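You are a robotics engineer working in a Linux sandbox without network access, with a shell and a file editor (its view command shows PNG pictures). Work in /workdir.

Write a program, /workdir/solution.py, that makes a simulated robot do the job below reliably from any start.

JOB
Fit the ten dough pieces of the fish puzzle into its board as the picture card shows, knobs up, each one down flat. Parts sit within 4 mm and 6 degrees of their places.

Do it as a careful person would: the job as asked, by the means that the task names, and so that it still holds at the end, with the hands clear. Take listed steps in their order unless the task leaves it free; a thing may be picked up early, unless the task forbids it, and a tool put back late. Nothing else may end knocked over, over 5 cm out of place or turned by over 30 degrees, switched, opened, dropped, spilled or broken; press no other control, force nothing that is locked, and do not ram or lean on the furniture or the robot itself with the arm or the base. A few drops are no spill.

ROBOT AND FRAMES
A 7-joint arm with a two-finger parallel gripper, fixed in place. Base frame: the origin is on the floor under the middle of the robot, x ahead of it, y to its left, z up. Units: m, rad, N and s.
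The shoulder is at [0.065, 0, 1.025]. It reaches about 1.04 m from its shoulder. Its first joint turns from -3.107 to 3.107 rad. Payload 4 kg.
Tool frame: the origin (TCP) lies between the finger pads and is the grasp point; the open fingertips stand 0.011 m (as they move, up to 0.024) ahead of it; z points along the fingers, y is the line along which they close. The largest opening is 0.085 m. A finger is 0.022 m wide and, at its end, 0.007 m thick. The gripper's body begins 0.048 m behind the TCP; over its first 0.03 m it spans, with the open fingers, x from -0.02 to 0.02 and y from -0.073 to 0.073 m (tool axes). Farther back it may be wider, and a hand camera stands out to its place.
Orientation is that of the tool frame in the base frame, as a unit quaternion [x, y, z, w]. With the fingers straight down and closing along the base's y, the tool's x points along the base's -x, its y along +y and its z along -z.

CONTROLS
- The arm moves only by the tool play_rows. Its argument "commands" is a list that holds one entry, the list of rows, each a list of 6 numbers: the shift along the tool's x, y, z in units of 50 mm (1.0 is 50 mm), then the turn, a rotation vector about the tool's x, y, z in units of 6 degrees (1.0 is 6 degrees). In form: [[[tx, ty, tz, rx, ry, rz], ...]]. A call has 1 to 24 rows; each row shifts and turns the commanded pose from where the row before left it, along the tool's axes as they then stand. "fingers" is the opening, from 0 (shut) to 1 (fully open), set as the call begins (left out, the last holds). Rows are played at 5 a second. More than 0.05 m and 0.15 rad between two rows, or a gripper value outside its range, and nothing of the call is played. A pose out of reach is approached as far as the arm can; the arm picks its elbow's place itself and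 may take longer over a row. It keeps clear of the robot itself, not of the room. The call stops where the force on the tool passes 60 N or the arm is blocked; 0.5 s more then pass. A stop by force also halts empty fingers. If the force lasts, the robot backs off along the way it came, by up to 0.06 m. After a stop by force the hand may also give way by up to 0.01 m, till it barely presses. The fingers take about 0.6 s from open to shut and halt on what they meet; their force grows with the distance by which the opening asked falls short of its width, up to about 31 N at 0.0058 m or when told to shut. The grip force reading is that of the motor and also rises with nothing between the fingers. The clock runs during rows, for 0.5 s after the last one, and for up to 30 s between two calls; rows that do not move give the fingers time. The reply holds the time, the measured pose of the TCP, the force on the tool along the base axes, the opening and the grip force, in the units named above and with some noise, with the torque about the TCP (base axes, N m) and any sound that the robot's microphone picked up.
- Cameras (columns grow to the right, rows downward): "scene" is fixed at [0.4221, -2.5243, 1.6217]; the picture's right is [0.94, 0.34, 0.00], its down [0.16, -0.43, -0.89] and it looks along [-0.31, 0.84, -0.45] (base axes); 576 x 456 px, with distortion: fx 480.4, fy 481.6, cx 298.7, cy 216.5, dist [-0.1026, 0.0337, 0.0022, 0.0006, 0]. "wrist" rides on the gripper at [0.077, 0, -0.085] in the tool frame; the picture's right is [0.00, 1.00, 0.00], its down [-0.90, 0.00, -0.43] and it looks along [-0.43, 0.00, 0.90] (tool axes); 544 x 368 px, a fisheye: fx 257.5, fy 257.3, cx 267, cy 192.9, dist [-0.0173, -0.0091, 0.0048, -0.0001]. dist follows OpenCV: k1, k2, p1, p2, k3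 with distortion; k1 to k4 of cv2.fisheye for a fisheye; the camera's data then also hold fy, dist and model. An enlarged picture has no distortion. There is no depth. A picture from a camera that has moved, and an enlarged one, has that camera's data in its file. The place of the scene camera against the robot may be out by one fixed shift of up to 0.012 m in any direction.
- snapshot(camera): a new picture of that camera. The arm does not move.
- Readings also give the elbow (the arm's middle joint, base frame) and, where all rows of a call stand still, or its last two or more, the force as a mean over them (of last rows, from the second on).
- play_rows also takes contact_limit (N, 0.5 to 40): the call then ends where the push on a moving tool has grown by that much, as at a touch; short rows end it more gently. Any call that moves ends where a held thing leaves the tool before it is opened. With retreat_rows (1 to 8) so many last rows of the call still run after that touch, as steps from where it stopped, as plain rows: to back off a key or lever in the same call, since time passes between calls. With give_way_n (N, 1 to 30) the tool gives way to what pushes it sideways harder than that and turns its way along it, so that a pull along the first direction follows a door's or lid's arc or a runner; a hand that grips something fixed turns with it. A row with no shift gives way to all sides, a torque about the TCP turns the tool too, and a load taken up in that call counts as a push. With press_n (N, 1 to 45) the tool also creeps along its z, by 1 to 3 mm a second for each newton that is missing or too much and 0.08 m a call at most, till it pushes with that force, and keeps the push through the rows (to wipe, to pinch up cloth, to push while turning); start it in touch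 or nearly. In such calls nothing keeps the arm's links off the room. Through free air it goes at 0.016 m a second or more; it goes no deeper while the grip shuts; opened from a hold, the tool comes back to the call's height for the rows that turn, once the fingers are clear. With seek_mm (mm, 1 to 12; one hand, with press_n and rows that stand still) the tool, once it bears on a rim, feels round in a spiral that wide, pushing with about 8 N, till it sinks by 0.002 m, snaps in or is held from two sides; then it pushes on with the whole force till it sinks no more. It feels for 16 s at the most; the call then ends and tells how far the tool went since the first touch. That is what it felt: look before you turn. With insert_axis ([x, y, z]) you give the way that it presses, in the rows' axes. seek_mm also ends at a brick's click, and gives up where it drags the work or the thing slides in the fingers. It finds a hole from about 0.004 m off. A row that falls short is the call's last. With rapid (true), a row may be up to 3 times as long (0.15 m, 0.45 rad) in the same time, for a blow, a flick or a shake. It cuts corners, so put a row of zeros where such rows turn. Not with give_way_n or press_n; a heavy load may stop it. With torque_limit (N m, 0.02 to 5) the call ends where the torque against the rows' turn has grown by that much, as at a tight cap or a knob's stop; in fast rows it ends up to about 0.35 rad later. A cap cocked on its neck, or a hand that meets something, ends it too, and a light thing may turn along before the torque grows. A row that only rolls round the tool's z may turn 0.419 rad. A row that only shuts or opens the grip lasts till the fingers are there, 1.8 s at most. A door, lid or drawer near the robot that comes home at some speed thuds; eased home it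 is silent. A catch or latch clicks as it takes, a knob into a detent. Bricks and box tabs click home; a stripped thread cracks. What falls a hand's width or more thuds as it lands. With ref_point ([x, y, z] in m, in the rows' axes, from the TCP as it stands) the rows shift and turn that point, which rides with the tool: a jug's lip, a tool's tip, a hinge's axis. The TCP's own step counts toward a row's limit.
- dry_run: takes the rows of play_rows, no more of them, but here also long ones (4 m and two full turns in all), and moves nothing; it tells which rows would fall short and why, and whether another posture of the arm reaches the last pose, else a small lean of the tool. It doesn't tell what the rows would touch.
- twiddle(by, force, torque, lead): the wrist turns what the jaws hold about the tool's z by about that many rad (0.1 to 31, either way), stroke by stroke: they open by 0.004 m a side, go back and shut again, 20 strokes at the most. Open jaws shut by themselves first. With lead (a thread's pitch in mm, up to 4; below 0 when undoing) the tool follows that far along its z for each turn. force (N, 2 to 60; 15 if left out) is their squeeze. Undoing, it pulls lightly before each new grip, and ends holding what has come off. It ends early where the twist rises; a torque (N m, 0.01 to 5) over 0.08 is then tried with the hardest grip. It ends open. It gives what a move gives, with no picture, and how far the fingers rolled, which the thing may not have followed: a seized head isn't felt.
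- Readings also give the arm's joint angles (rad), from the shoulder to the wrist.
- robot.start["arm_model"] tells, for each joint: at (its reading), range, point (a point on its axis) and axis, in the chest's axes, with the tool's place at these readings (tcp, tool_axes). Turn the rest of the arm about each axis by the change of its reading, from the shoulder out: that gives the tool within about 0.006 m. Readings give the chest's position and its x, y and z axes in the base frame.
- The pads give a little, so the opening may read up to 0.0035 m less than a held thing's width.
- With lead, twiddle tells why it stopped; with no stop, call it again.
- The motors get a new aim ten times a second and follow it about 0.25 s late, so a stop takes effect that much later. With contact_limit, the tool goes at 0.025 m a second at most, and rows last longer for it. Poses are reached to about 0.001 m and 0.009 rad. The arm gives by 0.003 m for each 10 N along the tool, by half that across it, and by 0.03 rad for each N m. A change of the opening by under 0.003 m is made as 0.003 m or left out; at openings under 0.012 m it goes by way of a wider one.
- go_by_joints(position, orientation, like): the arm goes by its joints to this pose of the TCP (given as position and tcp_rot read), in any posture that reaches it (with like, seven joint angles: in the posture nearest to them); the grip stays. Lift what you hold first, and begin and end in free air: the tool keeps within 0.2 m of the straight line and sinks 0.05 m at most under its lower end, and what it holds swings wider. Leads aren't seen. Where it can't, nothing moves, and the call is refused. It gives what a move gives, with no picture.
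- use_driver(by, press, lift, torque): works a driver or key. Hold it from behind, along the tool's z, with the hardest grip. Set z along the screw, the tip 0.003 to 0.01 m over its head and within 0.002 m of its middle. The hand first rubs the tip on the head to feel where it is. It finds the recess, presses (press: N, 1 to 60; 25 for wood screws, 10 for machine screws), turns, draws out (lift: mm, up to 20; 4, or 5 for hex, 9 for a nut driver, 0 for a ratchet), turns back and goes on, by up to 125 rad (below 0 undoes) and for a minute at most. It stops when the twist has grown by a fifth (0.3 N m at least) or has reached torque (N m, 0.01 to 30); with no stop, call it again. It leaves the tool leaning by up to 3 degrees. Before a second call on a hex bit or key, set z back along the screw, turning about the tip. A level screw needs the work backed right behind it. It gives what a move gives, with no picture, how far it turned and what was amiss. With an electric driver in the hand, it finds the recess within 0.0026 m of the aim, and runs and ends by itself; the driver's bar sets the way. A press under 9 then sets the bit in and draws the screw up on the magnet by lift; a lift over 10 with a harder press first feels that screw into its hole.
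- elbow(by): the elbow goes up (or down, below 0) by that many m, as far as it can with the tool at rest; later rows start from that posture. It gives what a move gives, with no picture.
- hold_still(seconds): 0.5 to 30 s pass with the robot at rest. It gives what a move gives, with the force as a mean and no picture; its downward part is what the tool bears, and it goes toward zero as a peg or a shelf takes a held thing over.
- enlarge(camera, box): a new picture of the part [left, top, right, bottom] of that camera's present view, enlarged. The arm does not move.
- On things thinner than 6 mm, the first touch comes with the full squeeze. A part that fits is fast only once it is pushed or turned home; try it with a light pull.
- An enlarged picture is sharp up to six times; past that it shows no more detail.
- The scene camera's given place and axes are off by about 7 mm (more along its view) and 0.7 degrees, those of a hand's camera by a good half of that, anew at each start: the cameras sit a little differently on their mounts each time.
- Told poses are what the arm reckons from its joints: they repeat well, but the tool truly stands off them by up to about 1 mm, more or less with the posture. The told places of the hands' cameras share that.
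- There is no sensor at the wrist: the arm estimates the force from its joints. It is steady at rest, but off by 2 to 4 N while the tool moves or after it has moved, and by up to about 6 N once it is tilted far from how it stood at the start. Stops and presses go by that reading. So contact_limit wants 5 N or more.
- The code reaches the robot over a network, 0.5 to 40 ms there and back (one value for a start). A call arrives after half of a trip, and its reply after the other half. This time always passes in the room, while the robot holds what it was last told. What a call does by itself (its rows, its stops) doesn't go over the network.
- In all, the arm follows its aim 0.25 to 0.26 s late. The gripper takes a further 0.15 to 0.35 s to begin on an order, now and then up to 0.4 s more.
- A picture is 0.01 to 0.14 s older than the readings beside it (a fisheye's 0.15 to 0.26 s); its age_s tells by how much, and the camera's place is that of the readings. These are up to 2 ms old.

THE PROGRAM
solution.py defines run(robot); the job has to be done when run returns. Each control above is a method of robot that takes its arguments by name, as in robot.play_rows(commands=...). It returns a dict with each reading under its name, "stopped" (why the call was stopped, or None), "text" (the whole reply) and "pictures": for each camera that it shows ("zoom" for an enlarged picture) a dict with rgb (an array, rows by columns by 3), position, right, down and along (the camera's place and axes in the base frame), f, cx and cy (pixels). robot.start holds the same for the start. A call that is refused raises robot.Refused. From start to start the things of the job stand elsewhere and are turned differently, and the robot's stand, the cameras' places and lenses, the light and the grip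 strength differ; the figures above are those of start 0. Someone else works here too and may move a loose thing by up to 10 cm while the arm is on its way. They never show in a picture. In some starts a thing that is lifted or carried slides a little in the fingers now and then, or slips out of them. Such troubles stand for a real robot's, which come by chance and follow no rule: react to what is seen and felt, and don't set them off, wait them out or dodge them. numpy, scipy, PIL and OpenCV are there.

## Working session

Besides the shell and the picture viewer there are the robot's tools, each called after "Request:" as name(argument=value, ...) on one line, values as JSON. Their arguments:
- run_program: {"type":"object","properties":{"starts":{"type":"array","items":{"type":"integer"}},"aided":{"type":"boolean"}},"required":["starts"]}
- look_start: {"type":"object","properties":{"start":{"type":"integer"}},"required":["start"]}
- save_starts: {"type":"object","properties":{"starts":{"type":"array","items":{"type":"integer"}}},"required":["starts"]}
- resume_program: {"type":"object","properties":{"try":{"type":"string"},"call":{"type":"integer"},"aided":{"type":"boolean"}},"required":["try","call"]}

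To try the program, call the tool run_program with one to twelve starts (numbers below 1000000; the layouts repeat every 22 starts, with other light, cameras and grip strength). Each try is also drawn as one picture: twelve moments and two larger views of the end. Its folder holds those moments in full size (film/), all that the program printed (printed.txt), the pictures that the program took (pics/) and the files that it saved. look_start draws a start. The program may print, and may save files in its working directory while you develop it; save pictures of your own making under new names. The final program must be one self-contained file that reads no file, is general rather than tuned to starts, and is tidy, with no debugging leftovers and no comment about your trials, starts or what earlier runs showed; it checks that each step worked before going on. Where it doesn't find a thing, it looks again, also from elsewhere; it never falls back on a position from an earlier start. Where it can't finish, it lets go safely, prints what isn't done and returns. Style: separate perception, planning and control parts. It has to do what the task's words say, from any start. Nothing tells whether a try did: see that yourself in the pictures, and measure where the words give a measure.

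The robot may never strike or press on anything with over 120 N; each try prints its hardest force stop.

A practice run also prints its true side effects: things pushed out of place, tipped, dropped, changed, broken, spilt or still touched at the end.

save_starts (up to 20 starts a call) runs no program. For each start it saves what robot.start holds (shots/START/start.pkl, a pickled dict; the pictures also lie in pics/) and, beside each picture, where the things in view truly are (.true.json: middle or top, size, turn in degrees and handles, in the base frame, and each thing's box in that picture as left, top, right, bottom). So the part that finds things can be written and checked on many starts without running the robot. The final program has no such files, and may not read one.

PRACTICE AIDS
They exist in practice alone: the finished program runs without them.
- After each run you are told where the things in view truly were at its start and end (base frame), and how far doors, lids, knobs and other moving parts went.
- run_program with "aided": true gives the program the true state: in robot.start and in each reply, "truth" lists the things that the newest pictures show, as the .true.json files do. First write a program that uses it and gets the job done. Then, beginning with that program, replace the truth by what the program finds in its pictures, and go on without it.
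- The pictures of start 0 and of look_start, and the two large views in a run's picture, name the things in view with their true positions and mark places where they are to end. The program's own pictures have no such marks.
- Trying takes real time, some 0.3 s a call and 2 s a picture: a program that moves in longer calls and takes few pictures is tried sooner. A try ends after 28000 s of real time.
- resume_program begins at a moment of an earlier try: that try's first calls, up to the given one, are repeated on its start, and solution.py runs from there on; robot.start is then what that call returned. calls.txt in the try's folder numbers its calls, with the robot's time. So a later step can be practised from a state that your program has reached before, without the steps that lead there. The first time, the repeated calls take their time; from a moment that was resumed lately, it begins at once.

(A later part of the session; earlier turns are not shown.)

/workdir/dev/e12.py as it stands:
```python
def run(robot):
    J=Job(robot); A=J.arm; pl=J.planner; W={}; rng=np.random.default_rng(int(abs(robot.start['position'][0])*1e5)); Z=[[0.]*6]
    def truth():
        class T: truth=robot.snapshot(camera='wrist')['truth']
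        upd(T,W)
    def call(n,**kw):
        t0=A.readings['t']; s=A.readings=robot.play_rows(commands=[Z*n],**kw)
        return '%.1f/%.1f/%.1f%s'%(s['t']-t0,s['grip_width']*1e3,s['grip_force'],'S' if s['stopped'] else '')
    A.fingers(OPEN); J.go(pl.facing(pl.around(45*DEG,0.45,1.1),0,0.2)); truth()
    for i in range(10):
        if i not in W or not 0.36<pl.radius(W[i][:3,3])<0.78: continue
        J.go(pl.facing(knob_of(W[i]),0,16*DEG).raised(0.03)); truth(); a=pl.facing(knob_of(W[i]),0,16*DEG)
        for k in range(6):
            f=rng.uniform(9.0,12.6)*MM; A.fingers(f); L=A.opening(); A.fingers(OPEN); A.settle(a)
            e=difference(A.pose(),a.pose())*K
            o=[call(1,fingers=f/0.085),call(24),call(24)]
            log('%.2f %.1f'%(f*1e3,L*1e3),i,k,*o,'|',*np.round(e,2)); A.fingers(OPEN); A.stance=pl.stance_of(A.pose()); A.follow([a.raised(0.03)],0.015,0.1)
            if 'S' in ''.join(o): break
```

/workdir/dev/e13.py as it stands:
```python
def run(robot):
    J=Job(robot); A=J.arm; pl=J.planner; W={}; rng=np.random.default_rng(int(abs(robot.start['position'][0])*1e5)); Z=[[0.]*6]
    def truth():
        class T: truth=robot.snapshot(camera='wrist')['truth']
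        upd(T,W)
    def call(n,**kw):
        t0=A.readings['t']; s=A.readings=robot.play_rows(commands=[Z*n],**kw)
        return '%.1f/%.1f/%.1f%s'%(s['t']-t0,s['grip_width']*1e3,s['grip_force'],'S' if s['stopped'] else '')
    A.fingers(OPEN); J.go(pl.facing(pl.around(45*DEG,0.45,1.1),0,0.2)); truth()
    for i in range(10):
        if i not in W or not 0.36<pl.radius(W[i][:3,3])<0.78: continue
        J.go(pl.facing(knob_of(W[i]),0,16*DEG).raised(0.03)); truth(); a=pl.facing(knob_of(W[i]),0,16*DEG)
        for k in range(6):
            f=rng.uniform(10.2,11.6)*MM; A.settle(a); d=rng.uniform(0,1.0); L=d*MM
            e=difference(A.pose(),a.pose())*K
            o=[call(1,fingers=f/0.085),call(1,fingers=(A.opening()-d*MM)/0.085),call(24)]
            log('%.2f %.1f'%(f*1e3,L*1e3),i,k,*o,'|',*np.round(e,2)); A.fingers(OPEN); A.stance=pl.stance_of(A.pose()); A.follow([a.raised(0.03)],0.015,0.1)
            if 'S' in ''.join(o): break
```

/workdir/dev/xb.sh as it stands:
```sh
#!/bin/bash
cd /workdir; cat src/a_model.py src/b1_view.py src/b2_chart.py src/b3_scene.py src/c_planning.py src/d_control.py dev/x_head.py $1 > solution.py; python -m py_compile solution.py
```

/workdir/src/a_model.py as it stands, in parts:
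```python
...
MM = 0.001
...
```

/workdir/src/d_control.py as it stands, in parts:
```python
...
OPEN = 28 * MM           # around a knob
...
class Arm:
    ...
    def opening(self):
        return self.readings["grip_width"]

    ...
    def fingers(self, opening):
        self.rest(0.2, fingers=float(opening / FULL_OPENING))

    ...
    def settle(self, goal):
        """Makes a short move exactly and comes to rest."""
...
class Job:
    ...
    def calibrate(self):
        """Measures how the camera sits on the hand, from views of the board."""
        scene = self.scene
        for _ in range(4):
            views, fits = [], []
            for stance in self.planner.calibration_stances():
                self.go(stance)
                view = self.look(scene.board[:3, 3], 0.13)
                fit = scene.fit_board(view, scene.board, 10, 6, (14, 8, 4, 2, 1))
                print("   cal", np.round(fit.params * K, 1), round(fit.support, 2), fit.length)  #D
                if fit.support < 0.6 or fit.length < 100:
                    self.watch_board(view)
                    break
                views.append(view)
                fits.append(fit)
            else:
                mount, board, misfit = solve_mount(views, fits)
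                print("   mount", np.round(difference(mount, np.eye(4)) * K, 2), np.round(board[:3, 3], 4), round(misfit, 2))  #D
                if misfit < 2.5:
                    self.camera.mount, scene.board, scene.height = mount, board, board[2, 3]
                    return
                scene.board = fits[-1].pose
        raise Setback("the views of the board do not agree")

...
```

```bash
cd /workdir; cut -d'|' -f1 runs/026_start0/out.txt
```

```text
10.44 0.6 0 0 1.3/11.9/8.7 1.4/12.9/5.0 5.4/11.9/2.8 
10.70 0.2 0 1 1.3/11.9/6.9 0.8/11.5/5.8 5.3/11.5/5.0 
10.90 0.5 0 2 1.3/12.3/6.0 0.7/11.5/4.9 5.3/11.5/4.9 
11.09 0.3 0 3 1.4/12.3/5.5 0.7/11.9/4.3 5.3/11.5/4.0 
10.55 0.1 0 4 1.1/12.3/8.4 0.7/11.5/5.6 5.3/11.5/4.8 
11.52 0.2 0 5 1.1/12.9/5.3 1.2/12.9/0.8 5.3/12.9/0.4 
11.27 0.5 1 0 0.9/12.9/5.6 0.7/12.3/3.4 5.3/11.9/3.3 
10.46 0.7 1 1 1.7/11.5/5.4 0.7/11.5/5.4 5.3/11.5/5.4 
11.47 0.3 1 2 1.1/12.9/3.6 0.7/12.3/3.6 5.3/12.3/2.4 
11.52 0.7 1 3 1.3/12.3/5.0 0.7/11.9/4.2 5.3/11.9/3.5 
10.56 0.6 1 4 1.1/11.9/9.5 1.5/12.9/3.3 5.3/12.3/2.1 
11.50 1.0 1 5 1.2/12.3/4.2 0.7/11.9/2.4 5.3/11.9/2.4 
11.50 0.4 2 0 1.4/12.3/4.6 0.6/11.9/3.7 5.4/11.9/3.2 
11.29 0.9 2 1 1.3/12.3/5.5 0.7/11.9/3.9 5.3/11.9/4.0 
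11.05 0.4 2 2 1.3/12.3/5.7 0.7/11.9/4.4 5.3/11.9/3.5 
10.39 0.0 2 3 1.3/11.5/16.9 1.3/12.3/12.1 1.0/19.9/2.4S 
11.29 0.6 3 0 1.4/12.3/5.0 0.7/11.9/3.8 5.3/11.9/3.4 
11.49 0.6 3 1 0.9/12.9/6.8 1.2/12.3/0.1 5.3/12.9/0.9 
11.04 0.7 3 2 0.9/12.3/3.6 0.7/11.9/2.8 5.3/11.5/1.9 
10.42 0.4 3 3 1.1/11.9/3.9 0.7/11.5/3.6 5.3/11.5/2.1 
10.99 0.4 3 4 1.9/12.3/3.6S 0.7/11.9/2.3 5.3/11.5/1.5 
10.76 0.4 4 0 1.1/12.3/6.7 0.7/11.9/4.1 5.3/11.5/4.3 
10.32 0.1 4 1 2.3/19.9/0.0S 1.1/19.6/0.2 5.3/19.6/0.0 
10.99 1.0 5 0 1.5/11.9/6.1 0.7/11.5/4.1 5.3/11.5/4.8 
10.96 0.4 5 1 1.1/12.3/5.8 0.7/11.9/4.2 5.3/11.9/4.2 
11.29 0.4 5 2 1.1/12.3/5.7 0.7/11.9/3.4 5.3/11.9/3.6 
10.48 0.3 5 3 2.0/11.9/4.7S 0.8/11.5/3.1 5.2/11.5/3.1 
10.31 0.4 6 0 1.1/11.9/10.3 0.7/11.2/8.2 5.3/10.9/6.4 
11.36 0.4 6 1 1.2/12.3/2.2 0.6/12.3/1.9 5.4/11.9/1.4 
10.33 0.7 6 2 1.6/10.9/10.5 0.7/11.9/4.5S 5.3/11.2/2.6 
10.67 0.5 7 0 1.3/11.9/6.3 1.5/12.3/6.0 5.3/11.9/3.7 
11.22 0.7 7 1 1.3/12.3/5.3 0.7/11.9/3.7 5.3/11.9/3.9 
10.45 0.4 7 2 1.3/11.2/18.0 1.0/11.2/0.1S 5.3/10.9/1.3 
10.88 0.5 8 0 1.1/12.3/6.5 1.4/11.9/0.1 5.3/11.9/0.1 
11.22 0.3 8 1 1.1/11.5/0.7 0.7/11.5/0.8 5.3/11.5/0.6 
10.86 0.6 8 2 1.0/11.2/2.5 0.7/11.2/1.6 5.3/10.9/0.7 
11.29 0.9 8 3 1.1/11.5/1.1 0.7/11.2/1.4 5.3/11.2/0.8 
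10.55 0.4 8 4 1.3/11.2/2.7 0.7/10.9/2.2 5.3/10.9/2.0 
11.46 0.8 8 5 1.1/11.5/0.2 1.9/15.7/2.5S 5.3/10.9/0.0 
11.22 0.5 9 0 1.1/12.9/3.8 0.7/12.3/3.0 5.3/12.3/2.5 
10.67 0.6 9 1 2.3/15.7/2.0S 1.1/15.0/0.1 5.4/15.0/0.0 
```

```bash
cd /workdir; python - <<'E'
s=open('dev/e13.py').read()
s=s.replace("s=A.readings=robot.play_rows(commands=[Z*n],**kw)","s=A.readings=robot.play_rows(commands=[Z*n or [[0,0,0.002,0,0,0]]],**kw)")
s=s.replace("o=[call(1,fingers=f/0.085),call(1,fingers=(A.opening()-d*MM)/0.085),call(24)]","""o=[call(0,fingers=f/0.085)]
            if A.opening()>0.0145: o.append(call(0))
            o+=[call(1,fingers=(A.opening()-d*MM)/0.085),call(20)]""")
s=s.replace("rng.uniform(10.2,11.6)","rng.uniform(10.2,11.4)").replace("rng.uniform(0,1.0)","rng.uniform(0,0.8)")
open('dev/e14.py','w').write(s)
E
dev/xb.sh dev/e14.py
```

```text
(no output)
```

Request:
run_program(starts=[0], aided=true)

```text
start 0: the program ran to its end; ended at 510 s after 344 calls; force stops 0; side effects: none; picture: runs/027_start0/film.png
truly, at the start (base frame, m): puzzle board middle [0.47, 0.436, 0.738], turned -43.0 degrees; puzzle piece middle [0.701, 0.204, 0.747], turned -49.0 degrees; puzzle piece middle [0.408, 0.248, 0.747], turned -160.0 degrees; puzzle piece middle [0.459, 0.137, 0.747], turned 34.0 degrees; puzzle piece middle [0.308, 0.74, 0.747], turned 21.0 degrees; puzzle piece middle [0.532, 0.074, 0.747], turned -75.0 degrees; puzzle piece middle [0.222, 0.676, 0.747], turned 166.0 degrees; puzzle piece middle [0.56, 0.203, 0.747], turned 51.0 degrees; puzzle piece middle [0.212, 0.435, 0.747], turned 80.0 degrees; puzzle piece middle [0.629, 0.29, 0.747], turned -131.0 degrees; puzzle piece middle [0.089, 0.548, 0.747], turned 162.0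 degrees
truly, at the end (base frame, m): puzzle board middle [0.47, 0.436, 0.738], turned -43.0 degrees; puzzle piece middle [0.407, 0.247, 0.747], turned -159.0 degrees; puzzle piece middle [0.458, 0.137, 0.747], turned 36.0 degrees; puzzle piece middle [0.308, 0.74, 0.747], turned 20.0 degrees; puzzle piece middle [0.532, 0.074, 0.747], turned -77.0 degrees; puzzle piece middle [0.223, 0.676, 0.747], turned 166.0 degrees; puzzle piece middle [0.561, 0.201, 0.747], turned 52.0 degrees; puzzle piece middle [0.211, 0.436, 0.747], turned 77.0 degrees; puzzle piece middle [0.629, 0.289, 0.747], turned -131.0 degrees; puzzle piece middle [0.089, 0.548, 0.747], turned 162.0 degrees
truly, parts that move: top drawer slides from 0 (shut) to 475 (open) mm: 0 at the start, 0 to 0 on the way, 0 at the end; mini oven door turns from 0 (shut) to 88 (open) degrees: -0 at the start, -0 to -0 on the way, -0 at the end; second drawer slides from 0 (shut) to 475 (open) mm: 0 at the start, 0 to 0 on the way, 0 at the end
```

```bash
cd /workdir; cut -d'|' -f1 runs/027_start0/out.txt
```

```text
10.41 0.5 0 0 1.2/12.3/10.1 0.6/11.5/7.1 4.6/11.2/6.0 
10.63 0.1 0 1 1.1/12.3/11.6 1.4/13.3/3.6 4.5/12.9/1.7 
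10.80 0.4 0 2 1.1/12.3/7.2 0.7/11.9/5.4 4.5/11.5/4.5 
10.96 0.3 0 3 0.9/12.9/7.3 0.7/11.9/4.7 4.5/11.5/4.3 
10.50 0.1 0 4 1.1/11.9/9.5 0.7/11.2/6.6 4.5/11.2/6.1 
11.33 0.2 0 5 1.3/12.3/5.1 0.7/11.9/4.4 4.5/11.5/3.5 
11.12 0.4 1 0 1.3/12.3/4.6 0.7/11.9/4.0 4.5/11.9/2.6 
10.42 0.6 1 1 1.2/12.3/8.8 0.7/11.5/6.6 4.5/11.2/7.0 
11.29 0.2 1 2 1.3/12.3/4.5 0.7/11.9/3.7 4.5/11.9/4.2 
11.33 0.6 1 3 1.3/12.3/5.5 0.7/11.9/4.1 4.5/11.9/4.2 
10.51 0.4 1 4 1.2/11.9/9.4 0.7/11.5/7.3 4.5/11.2/7.4 
11.31 0.8 1 5 1.3/12.3/5.2 0.7/11.9/3.8 4.5/11.9/4.0 
11.31 0.3 2 0 1.3/12.3/4.7 1.2/22.0/0.0 4.5/12.3/1.5 
11.14 0.7 2 1 1.3/11.9/4.8 1.2/12.3/2.8S 4.5/11.2/0.9 
10.93 0.3 3 0 1.3/12.3/6.0 0.7/11.9/4.5 4.5/11.9/4.0 
10.36 0.0 3 1 3.0/11.9/2.0S 0.7/11.5/2.2 4.5/11.5/0.9 
11.14 0.5 4 0 1.3/12.3/4.3 0.7/11.9/3.7 4.5/11.9/2.9 
11.31 0.5 4 1 1.3/12.3/5.2 0.7/11.9/3.7 4.5/11.9/3.1 
10.92 0.5 4 2 1.1/12.3/7.0 0.7/11.5/5.0 4.5/11.5/4.3 
10.39 0.3 4 3 1.1/11.5/9.1 1.3/11.9/2.5 4.5/11.9/2.3 
10.88 0.3 4 4 1.1/11.9/3.5 0.7/11.9/2.2 4.5/11.5/1.8 
10.68 0.3 4 5 0.9/12.3/3.8 0.7/11.5/3.3 4.5/11.5/2.3 
10.30 0.1 5 0 2.1/14.7/2.1S 0.7/11.5/2.8 0.7/11.2/3.0 4.5/11.2/3.2 
10.88 0.8 6 0 1.1/12.3/6.9 0.7/11.9/4.6 4.5/11.5/4.3 
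10.85 0.3 6 1 1.8/11.9/3.2 1.4/12.9/7.0 1.2/13.3/4.9S 
11.13 0.4 7 0 0.9/12.3/6.7 1.3/12.3/0.1 4.5/12.3/0.1 
10.44 0.2 7 1 1.1/11.2/2.5 0.7/11.2/2.1 4.5/11.2/1.9 
10.29 0.3 7 2 1.1/11.2/3.8 1.4/11.5/1.8 4.5/11.2/0.5 
11.20 0.4 7 3 1.1/11.5/1.2 0.7/11.5/1.0 4.5/11.5/0.8 
10.31 0.5 7 4 1.3/9.5/25.1 1.4/9.1/13.8 4.5/8.4/10.7 
10.60 0.4 7 5 1.1/10.9/0.2 0.7/10.9/0.2 4.5/10.9/0.2 
11.07 0.6 8 0 1.1/12.3/6.8 0.7/11.9/4.3 4.5/11.5/4.5 
10.41 0.4 8 1 1.3/11.5/12.8 1.5/11.9/2.8 4.5/11.5/1.5 
10.79 0.4 8 2 1.3/11.9/3.3 0.7/11.5/2.7 4.5/11.5/2.5 
11.07 0.3 8 3 1.1/11.5/16.6 0.9/20.6/0.1S 4.5/11.5/2.1 
10.76 0.5 9 0 1.1/12.3/6.6 0.7/11.5/4.5 4.5/11.5/5.0 
11.13 0.7 9 1 1.1/12.3/5.8 0.7/11.9/3.3 4.5/11.9/3.4 
10.50 0.3 9 2 1.1/12.3/7.1 0.7/11.5/4.1 4.5/11.5/4.8 
11.28 0.6 9 3 1.1/12.9/3.8 0.7/12.3/2.3 4.5/12.3/2.7 
11.08 0.4 9 4 1.1/12.3/5.8 0.7/11.9/4.5 4.5/11.9/3.3 
10.60 0.4 9 5 1.8/11.2/16.8 0.8/12.9/5.8S 4.5/11.5/2.8 
```

```bash
cd /workdir; python - <<'E'
s=open('dev/e12.py').read()
s=s.replace("f=rng.uniform(9.0,12.6)*MM; A.fingers(f); L=A.opening(); A.fingers(OPEN); A.settle(a)","""lo=10.85*MM; hi=lo+1.12*MM; seq=[]
            def probe(x):
                A.fingers(x); w=A.opening(); A.fingers(OPEN); seq.append('%.2f>%.1f'%(x*1e3,w*1e3)); return w
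            L=probe(lo)
            for _ in range(4):
                m=(lo+hi)/2
                if probe(m)<L+0.55*MM: lo=m
                else: hi=m
            f=lo-0.02*MM; A.settle(a)""")
s=s.replace("call(24),call(24)]","call(20)]").replace("'|',*np.round(e,2))","'|',*seq)").replace("range(6)","range(4)")
open('dev/e15.py','w').write(s)
E
dev/xb.sh dev/e15.py
```

```text
(no output)
```

Request:
run_program(starts=[0], aided=true)

```text
start 0: the program ran to its end; ended at 729 s after 568 calls; force stops 0; side effects: none; picture: runs/028_start0/film.png
truly, at the start (base frame, m): puzzle board middle [0.47, 0.436, 0.738], turned -43.0 degrees; puzzle piece middle [0.701, 0.204, 0.747], turned -49.0 degrees; puzzle piece middle [0.408, 0.248, 0.747], turned -160.0 degrees; puzzle piece middle [0.459, 0.137, 0.747], turned 34.0 degrees; puzzle piece middle [0.308, 0.74, 0.747], turned 21.0 degrees; puzzle piece middle [0.532, 0.074, 0.747], turned -75.0 degrees; puzzle piece middle [0.222, 0.676, 0.747], turned 166.0 degrees; puzzle piece middle [0.56, 0.203, 0.747], turned 51.0 degrees; puzzle piece middle [0.212, 0.435, 0.747], turned 80.0 degrees; puzzle piece middle [0.629, 0.29, 0.747], turned -131.0 degrees; puzzle piece middle [0.089, 0.548, 0.747], turned 162.0 degrees
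truly, at the end (base frame, m): puzzle board middle [0.47, 0.436, 0.738], turned -43.0 degrees; puzzle piece middle [0.408, 0.248, 0.747], turned -160.0 degrees; puzzle piece middle [0.459, 0.137, 0.747], turned 35.0 degrees; puzzle piece middle [0.308, 0.74, 0.747], turned 21.0 degrees; puzzle piece middle [0.532, 0.073, 0.747], turned -77.0 degrees; puzzle piece middle [0.223, 0.676, 0.747], turned 166.0 degrees; puzzle piece middle [0.561, 0.201, 0.747], turned 52.0 degrees; puzzle piece middle [0.211, 0.436, 0.747], turned 79.0 degrees; puzzle piece middle [0.629, 0.29, 0.747], turned -131.0 degrees; puzzle piece middle [0.089, 0.548, 0.747], turned 162.0 degrees
truly, parts that move: top drawer slides from 0 (shut) to 475 (open) mm: 0 at the start, 0 to 0 on the way, 0 at the end; mini oven door turns from 0 (shut) to 88 (open) degrees: -0 at the start, -0 to -0 on the way, -0 at the end; second drawer slides from 0 (shut) to 475 (open) mm: 0 at the start, 0 to 0 on the way, 0 at the end
```

```bash
cd /workdir; cat runs/028_start0/out.txt
```

```text
11.11 10.9 0 0 1.1/12.9/8.1 4.5/11.5/4.5 | 10.85>10.9 11.41>11.5 11.13>10.9 11.27>11.5 11.20>11.5
11.04 10.5 0 1 1.1/12.9/7.7 4.5/11.5/4.3 | 10.85>10.5 11.41>11.5 11.13>11.5 10.99>10.5 11.06>10.5
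11.04 10.5 0 2 0.9/12.9/8.1 4.5/11.9/4.0 | 10.85>10.5 11.41>11.5 11.13>11.5 10.99>10.5 11.06>10.5
11.04 10.9 0 3 0.9/12.9/7.5 4.5/11.5/3.7 | 10.85>10.9 11.41>11.5 11.13>11.5 10.99>10.9 11.06>10.9
11.04 10.5 1 0 1.1/12.3/6.1 1.3/11.9/30.3S | 10.85>10.5 11.41>11.5 11.13>11.5 10.99>10.5 11.06>10.5
11.18 10.9 2 0 1.1/12.9/4.9 4.5/11.9/3.0 | 10.85>10.9 11.41>11.5 11.13>10.9 11.27>11.5 11.20>10.9
11.18 10.9 2 1 1.1/12.9/5.7 4.5/11.9/3.1 | 10.85>10.9 11.41>11.5 11.13>10.9 11.27>11.5 11.20>10.9
11.32 10.9 2 2 1.1/12.9/5.1 4.5/11.9/2.8 | 10.85>10.9 11.41>11.9 11.13>10.9 11.27>10.9 11.34>10.9
11.32 10.9 2 3 1.1/12.9/4.2 4.5/11.9/3.3 | 10.85>10.9 11.41>11.9 11.13>10.9 11.27>10.9 11.34>10.9
11.32 10.9 3 0 1.1/12.9/4.8 4.5/11.9/3.1 | 10.85>10.9 11.41>11.9 11.13>10.9 11.27>10.9 11.34>10.9
11.32 10.9 3 1 1.1/12.9/4.7 4.5/11.9/2.6 | 10.85>10.9 11.41>11.9 11.13>10.9 11.27>10.9 11.34>10.9
11.32 10.9 3 2 0.9/12.9/4.4 4.5/11.9/3.4 | 10.85>10.9 11.41>11.9 11.13>10.9 11.27>10.9 11.34>10.9
11.32 10.9 3 3 1.1/12.9/4.5 4.5/11.9/2.4 | 10.85>10.9 11.41>11.9 11.13>10.9 11.27>10.9 11.34>10.9
11.32 10.9 4 0 1.1/12.3/7.2 1.8/21.3/0.0S | 10.85>10.9 11.41>11.9 11.13>10.9 11.27>10.9 11.34>10.9
11.74 11.2 5 0 1.1/12.9/3.3 4.5/12.3/2.3 | 10.85>11.2 11.41>11.2 11.69>11.2 11.83>12.3 11.76>11.2
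11.53 11.2 5 1 1.2/12.3/3.5 4.5/12.3/2.8 | 10.85>11.2 11.41>11.2 11.69>11.9 11.55>11.2 11.62>11.9
11.39 10.9 5 2 1.1/12.3/3.9 4.5/12.3/2.8 | 10.85>10.9 11.41>10.9 11.69>11.9 11.55>11.9 11.48>11.9
11.39 10.9 5 3 1.1/12.3/4.2 4.5/11.9/2.8 | 10.85>10.9 11.41>10.9 11.69>11.9 11.55>11.9 11.48>11.9
11.32 10.9 6 0 1.1/12.9/4.6 4.6/11.9/2.6 | 10.85>10.9 11.41>11.9 11.13>10.9 11.27>10.9 11.34>10.9
11.32 10.9 6 1 1.1/12.3/6.3 1.4/11.5/0.2S | 10.85>10.9 11.41>11.9 11.13>10.9 11.27>10.9 11.34>10.9
11.11 10.9 7 0 1.2/12.3/6.7 4.4/11.5/4.1 | 10.85>10.9 11.41>11.5 11.13>10.9 11.27>11.5 11.20>11.5
10.90 10.5 7 1 1.1/12.3/6.8 4.6/11.5/4.3 | 10.85>10.5 11.41>11.2 11.13>11.2 10.99>11.2 10.92>10.5
11.74 11.2 7 2 1.0/12.9/4.0 4.6/12.3/1.6 | 10.85>11.2 11.41>11.2 11.69>11.2 11.83>12.3 11.76>11.2
11.46 11.2 7 3 1.1/12.9/4.8 4.5/11.9/2.2 | 10.85>11.2 11.41>11.2 11.69>11.9 11.55>11.9 11.48>11.2
11.39 10.9 8 0 1.5/12.9/4.9 4.5/11.9/3.2 | 10.85>10.9 11.41>10.9 11.69>11.9 11.55>11.9 11.48>11.9
11.39 10.9 8 1 1.1/12.9/4.4 4.5/11.9/2.6 | 10.85>10.9 11.41>10.9 11.69>11.9 11.55>11.9 11.48>11.9
11.39 10.9 8 2 1.1/12.9/4.2 4.5/11.9/3.1 | 10.85>10.9 11.41>10.9 11.69>11.9 11.55>11.9 11.48>11.9
11.39 10.9 8 3 1.1/12.9/4.4 4.5/11.9/3.1 | 10.85>10.9 11.41>10.9 11.69>11.9 11.55>11.9 11.48>11.9
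11.39 10.9 9 0 1.1/12.9/4.3 4.5/12.3/2.7 | 10.85>10.9 11.41>10.9 11.69>11.9 11.55>11.9 11.48>11.9
11.32 10.9 9 1 1.1/12.9/4.6 4.5/11.9/3.2 | 10.85>10.9 11.41>11.9 11.13>10.9 11.27>10.9 11.34>10.9
11.18 10.9 9 2 1.1/12.9/4.7 4.5/11.9/3.0 | 10.85>10.9 11.41>11.5 11.13>10.9 11.27>11.5 11.20>10.9
11.18 10.9 9 3 1.1/12.9/4.2 4.6/11.9/3.1 | 10.85>10.9 11.41>11.5 11.13>10.9 11.27>11.5 11.20>10.9
```

```bash
cd /workdir; ls; ls dev src runs | head -150; wc -l src/*.py; cat dev/build.sh; cat src/a_model.py
```

```text
__pycache__
dev
pics
runs
shots
solution.py
src
start0
dev:
armlib.py
ba_board.py
ba_piece.py
base.py
board.pkl
build.sh
cal0.pkl
card.py
col.py
col2.py
e10.py
e11.py
e12.py
e13.py
e14.py
e15.py
e2.py
e3.py
e4.py
e5.py
e6.py
e7.py
e8.py
e9.py
film.py
layout.py
lib.py
mont.py
over.py
pieces.pkl
room.py
show.py
t1.py
t2.py
t3.py
t4.py
t5.py
t6.py
t7.py
t8.py
vis.py
x_head.py
xb.sh

runs:
002_start1
003_start0
004_start0
005_start0
006_start2
007_start0
008_start0
009_start0
011_start0
012_start0
013_start0
014_start0
015_start0
016_start0
017_start1
017_start3
018_start1
019_start3
019_start4
019_start5
019_start6
019_start7
020_start1
020_start4
020_start7
021_start0
021_start1
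021_start10
021_start2
021_start3
021_start4
021_start5
021_start6
021_start7
021_start8
021_start9
022_start11
022_start12
022_start13
022_start14
022_start15
022_start16
022_start17
022_start18
022_start19
022_start20
022_start21
023_start0
024_start0
025_start0
025_start3
025_start5
025_start9
026_start0
027_start0
028_start0

src:
a_model.py
b1_view.py
b2_chart.py
b3_scene.py
c_planning.py
d_control.py
z_dev.py
  223 src/a_model.py
  294 src/b1_view.py
  117 src/b2_chart.py
  235 src/b3_scene.py
  311 src/c_planning.py
  437 src/d_control.py
   34 src/z_dev.py
 1651 total
#!/bin/bash
cd /workdir
if [ "$1" = final ]; then
  cat src/a_model.py src/b1_view.py src/b2_chart.py src/b3_scene.py src/c_planning.py src/d_control.py | grep -v '#D$' > solution.py
else
  cat src/a_model.py src/b1_view.py src/b2_chart.py src/b3_scene.py src/c_planning.py src/d_control.py src/z_dev.py > solution.py
fi
python -m py_compile solution.py && wc -l solution.py
"""Fit the ten knobbed dough pieces of the fish puzzle into its board.

The file has four parts: the model of the puzzle and the hand, perception
(wrist camera only), planning, and control.  Units are m, rad and N.
"""
from collections import namedtuple

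import cv2
import numpy as np
from scipy.ndimage import gaussian_filter1d
from scipy.optimize import least_squares
from scipy.spatial.transform import Rotation

# ======================================================================
# Model
# ======================================================================

MM = 0.001
DEG = np.pi / 180
UP = np.array([0.0, 0.0, 1.0])

# Corners of the cutting pattern in the board's frame (mm, head toward -x).
NODES = dict(
    nose=(-126, -2), h1=(-108, 28), h2=(-72, 50), m1=(-62, 0), h3=(-72, -48), h4=(-108, -27),
    t1=(-22, 60), c1=(-14, 8), b1=(-22, -58), t2=(36, 50), c2=(26, -4), b2=(36, -46),
    t3=(74, 22), b3=(74, -20), c3=(74, 2), tm=(112, -2), tt=(126, 58), tb=(120, -64),
    f1=(2, 94), f2=(48, 80), g1=(2, -90), g2=(26, -88))
FISH = "h4 h3 b1 g1 g2 b2 b3 tb tm tt t3 t2 f2 f1 t1 h2 h1 nose"
# The picture on the card: name, colour and corners of each piece.
PATTERN = (
    ("head", "yellow", "nose h4 h3 m1 h2 h1"),
    ("upper front", "red", "m1 c1 t1 h2"),
    ("lower front", "blue", "h3 b1 c1 m1"),
    ("upper middle", "orange", "c1 c2 t2 t1"),
    ("lower middle", "pink", "b1 b2 c2 c1"),
    ("rear", "green", "b2 b3 t3 t2 c2"),
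    ("upper tail", "purple", "c3 tm tt t3"),
    ("lower tail", "orange", "b3 tb tm c3"),
    ("top fin", "blue", "t1 t2 f2 f1"),
    ("belly fin", "red", "b1 g1 g2 b2"))

TABLE_HEIGHT = 0.73          # nominal; measured during the camera calibration
BOARD_HALF = (0.150, 0.115)
BOARD_TOP = 16.7 * MM
RECESS_FLOOR = 7.8 * MM
PIECE_TOP = 12.5 * MM
KNOB_MIDDLE = 28 * MM
KNOB_TOP = 34 * MM
KNOB_RADIUS = 6.5 * MM
GRIP_SQUASH = 0.14           # by this share the dough gets narrower between the fingers
CARD_HALF_WIDTH, CARD_HEIGHT, CARD_LEAN = 0.17, 0.26, 26 * DEG

FINGERTIP = 24 * MM          # ahead of the TCP when nearly shut
FINGER_HALF_WIDTH = 11 * MM
# Spheres (x, y, z, radius) in the tool frame that enclose the hand and the wrist.
HAND = np.array([
    (0, 0.045, -0.06, 0.026), (0, -0.045, -0.06, 0.026), (0, 0, -0.10, 0.047),
    (0, 0, -0.16, 0.047), (0, 0, -0.22, 0.047), (0, 0, -0.31, 0.065), (0.08, 0, -0.10, 0.03),
    (0.045, 0.02, -0.16, 0.035), (0.045, -0.02, -0.16, 0.035), (-0.035, 0, -0.12, 0.03)])


class Setback(Exception):
    """A step did not work; the job recovers and tries again."""


def wrap(angle):
    return (angle + np.pi) % (2 * np.pi) - np.pi


def unit(vectors):
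    return vectors / (np.linalg.norm(vectors, axis=-1, keepdims=True) + 1e-12)


def frame(position=(0, 0, 0), axes=np.eye(3)):
    """A pose as a 4 x 4 matrix."""
    pose = np.eye(4)
    pose[:3, :3], pose[:3, 3] = axes, position
    return pose


def turn(vector):
    return Rotation.from_rotvec(vector).as_matrix()


def flat(x, y, z, yaw):
    """The pose of a thing that lies level."""
    return frame((x, y, z), turn(yaw * UP))


def carry_points(pose, points):
    return points @ pose[:3, :3].T + pose[:3, 3]


def nudged(pose, step):
    """The pose shifted by step[:3] and turned about its own origin by step[3:6], in base axes."""
    return frame(pose[:3, 3] + step[:3], turn(step[3:6]) @ pose[:3, :3])


def difference(pose, other):
    """The step that takes `other` to `pose`."""
    return np.r_[pose[:3, 3] - other[:3, 3],
                 Rotation.from_matrix(pose[:3, :3] @ other[:3, :3].T).as_rotvec()]


def yaw_of(pose):
    return np.arctan2(pose[1, 0] - pose[0, 1], pose[0, 0] + pose[1, 1])


def lean_of(pose):
    return np.arccos(np.clip(pose[2, 2], -1, 1))


def knob_of(pose):
    return carry_points(pose, KNOB_MIDDLE * UP)


def tool_pose(readings):
    return frame(readings["position"], Rotation.from_quat(readings["tcp_rot"]).as_matrix())


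def hand_axes(tool):
    """Level axes that go with a tool pose: away from the camera, along the closing line, and up."""
    closing = unit(tool[:3, 1] * (1, 1, 0))
    return np.c_[np.cross(closing, UP), closing, UP]


def squash(direction, share):
    """The change of shape of a piece that is made narrower along one of its level directions."""
    direction = unit(np.r_[direction[:2], 0, 0])
    return -share * np.outer(direction, direction)


def at_height(outline, z):
    return np.c_[outline, np.broadcast_to(z, len(outline))]


def carry_outline(pose, outline):
    return outline @ pose[:2, :2].T + pose[:2, 3]


def depth_in(outline, points):
    """How far points lie inside a polygon; negative outside."""
    polygon = np.float32(outline / MM)
    return np.array([cv2.pointPolygonTest(polygon, (x / MM, y / MM), True) for x, y in points]) * MM


def edge_normals(outline):
    along = unit(np.roll(outline, -1, 0) - outline)
    return np.c_[along[:, 1], -along[:, 0]]


def grown(outline, by):
    """A counter-clockwise polygon with all its edges moved outward."""
    after = edge_normals(outline)
    before = np.roll(after, 1, 0)
    return outline + by * (before + after) / (1 + (before * after).sum(1, keepdims=True))


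def hull(*outlines):
    corners = np.float32(np.concatenate(outlines) / MM)
    return cv2.approxPolyDP(cv2.convexHull(corners), 0.05, True)[:, 0] * MM


def centroid(outline):
    following = np.roll(outline, -1, 0)
    cross = outline[:, 0] * following[:, 1] - outline[:, 1] * following[:, 0]
    return ((outline + following) * cross[:, None]).sum(0) / (3 * cross.sum())


def pattern_outline(corners):
    return np.array([NODES[name] for name in corners.split()]) * MM


def rectangle(half):
    return np.array([(-1, -1), (1, -1), (1, 1), (-1, 1)]) * np.array(half)


def rim_samples(outline, margin, spacing):
    """Points along the straight parts of a polygon, and the outward normal at each."""
    points, normals = [], []
    for start, end, normal in zip(outline, np.roll(outline, -1, 0), edge_normals(outline)):
        length = np.linalg.norm(end - start)
        share = np.linspace(margin, length - margin, int((length - 2 * margin) / spacing) + 1) / length
        points.append(start + share[:, None] * (end - start))
        normals.append(np.tile(normal, (len(share), 1)))
    return np.concatenate(points), np.concatenate(normals)


# Points along a solid's upper and lower edge, and the outward normal at each.
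Rim = namedtuple("Rim", "upper lower normals")


def rim_of(outline, upper, lower, margin, spacing, side=1):
    """The rim along an outline; `upper` and `lower` are (offset, height) in mm; side -1 is a hole."""
    points, normals = rim_samples(outline, margin * MM, spacing * MM)
    edges = [at_height(points + offset * MM * normals, z * MM) for offset, z in (upper, lower)]
    return Rim(*edges, side * at_height(normals, 0))


class Piece:
    """One piece.  Its origin lies on its underside, below the knob."""

    def __init__(self, name, colour, corners):
        self.name, self.colour = f"{colour} {name}", colour
        outline = grown(pattern_outline(corners), -0.7 * MM)
        middle = centroid(outline)
        self.outline = outline - middle
        self.place = flat(*middle, RECESS_FLOOR, 0)
        self.radius = np.linalg.norm(self.outline, axis=1).max()
        self.rim = rim_of(self.outline, (-0.05, 12.0), (-0.05, 1.3), 3.5, 1.2)

    def offset(self, pose):
        """How far a pose in the board's frame is from the piece's place: distance and angle."""
        step = difference(pose, self.place)
        return np.linalg.norm(step[:2]), abs(step[5])


PIECES = [Piece(*entry) for entry in PATTERN]
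RECESS = grown(pattern_outline(FISH), 0.7 * MM)
BOARD_RIM = Rim(*map(np.concatenate, zip(
    rim_of(RECESS, (0, 16.2), (-0.7, 7.9), 4, 2, side=-1),
    rim_of(rectangle(BOARD_HALF), (-0.15, 16.7), (0, 0), 20, 4))))
```

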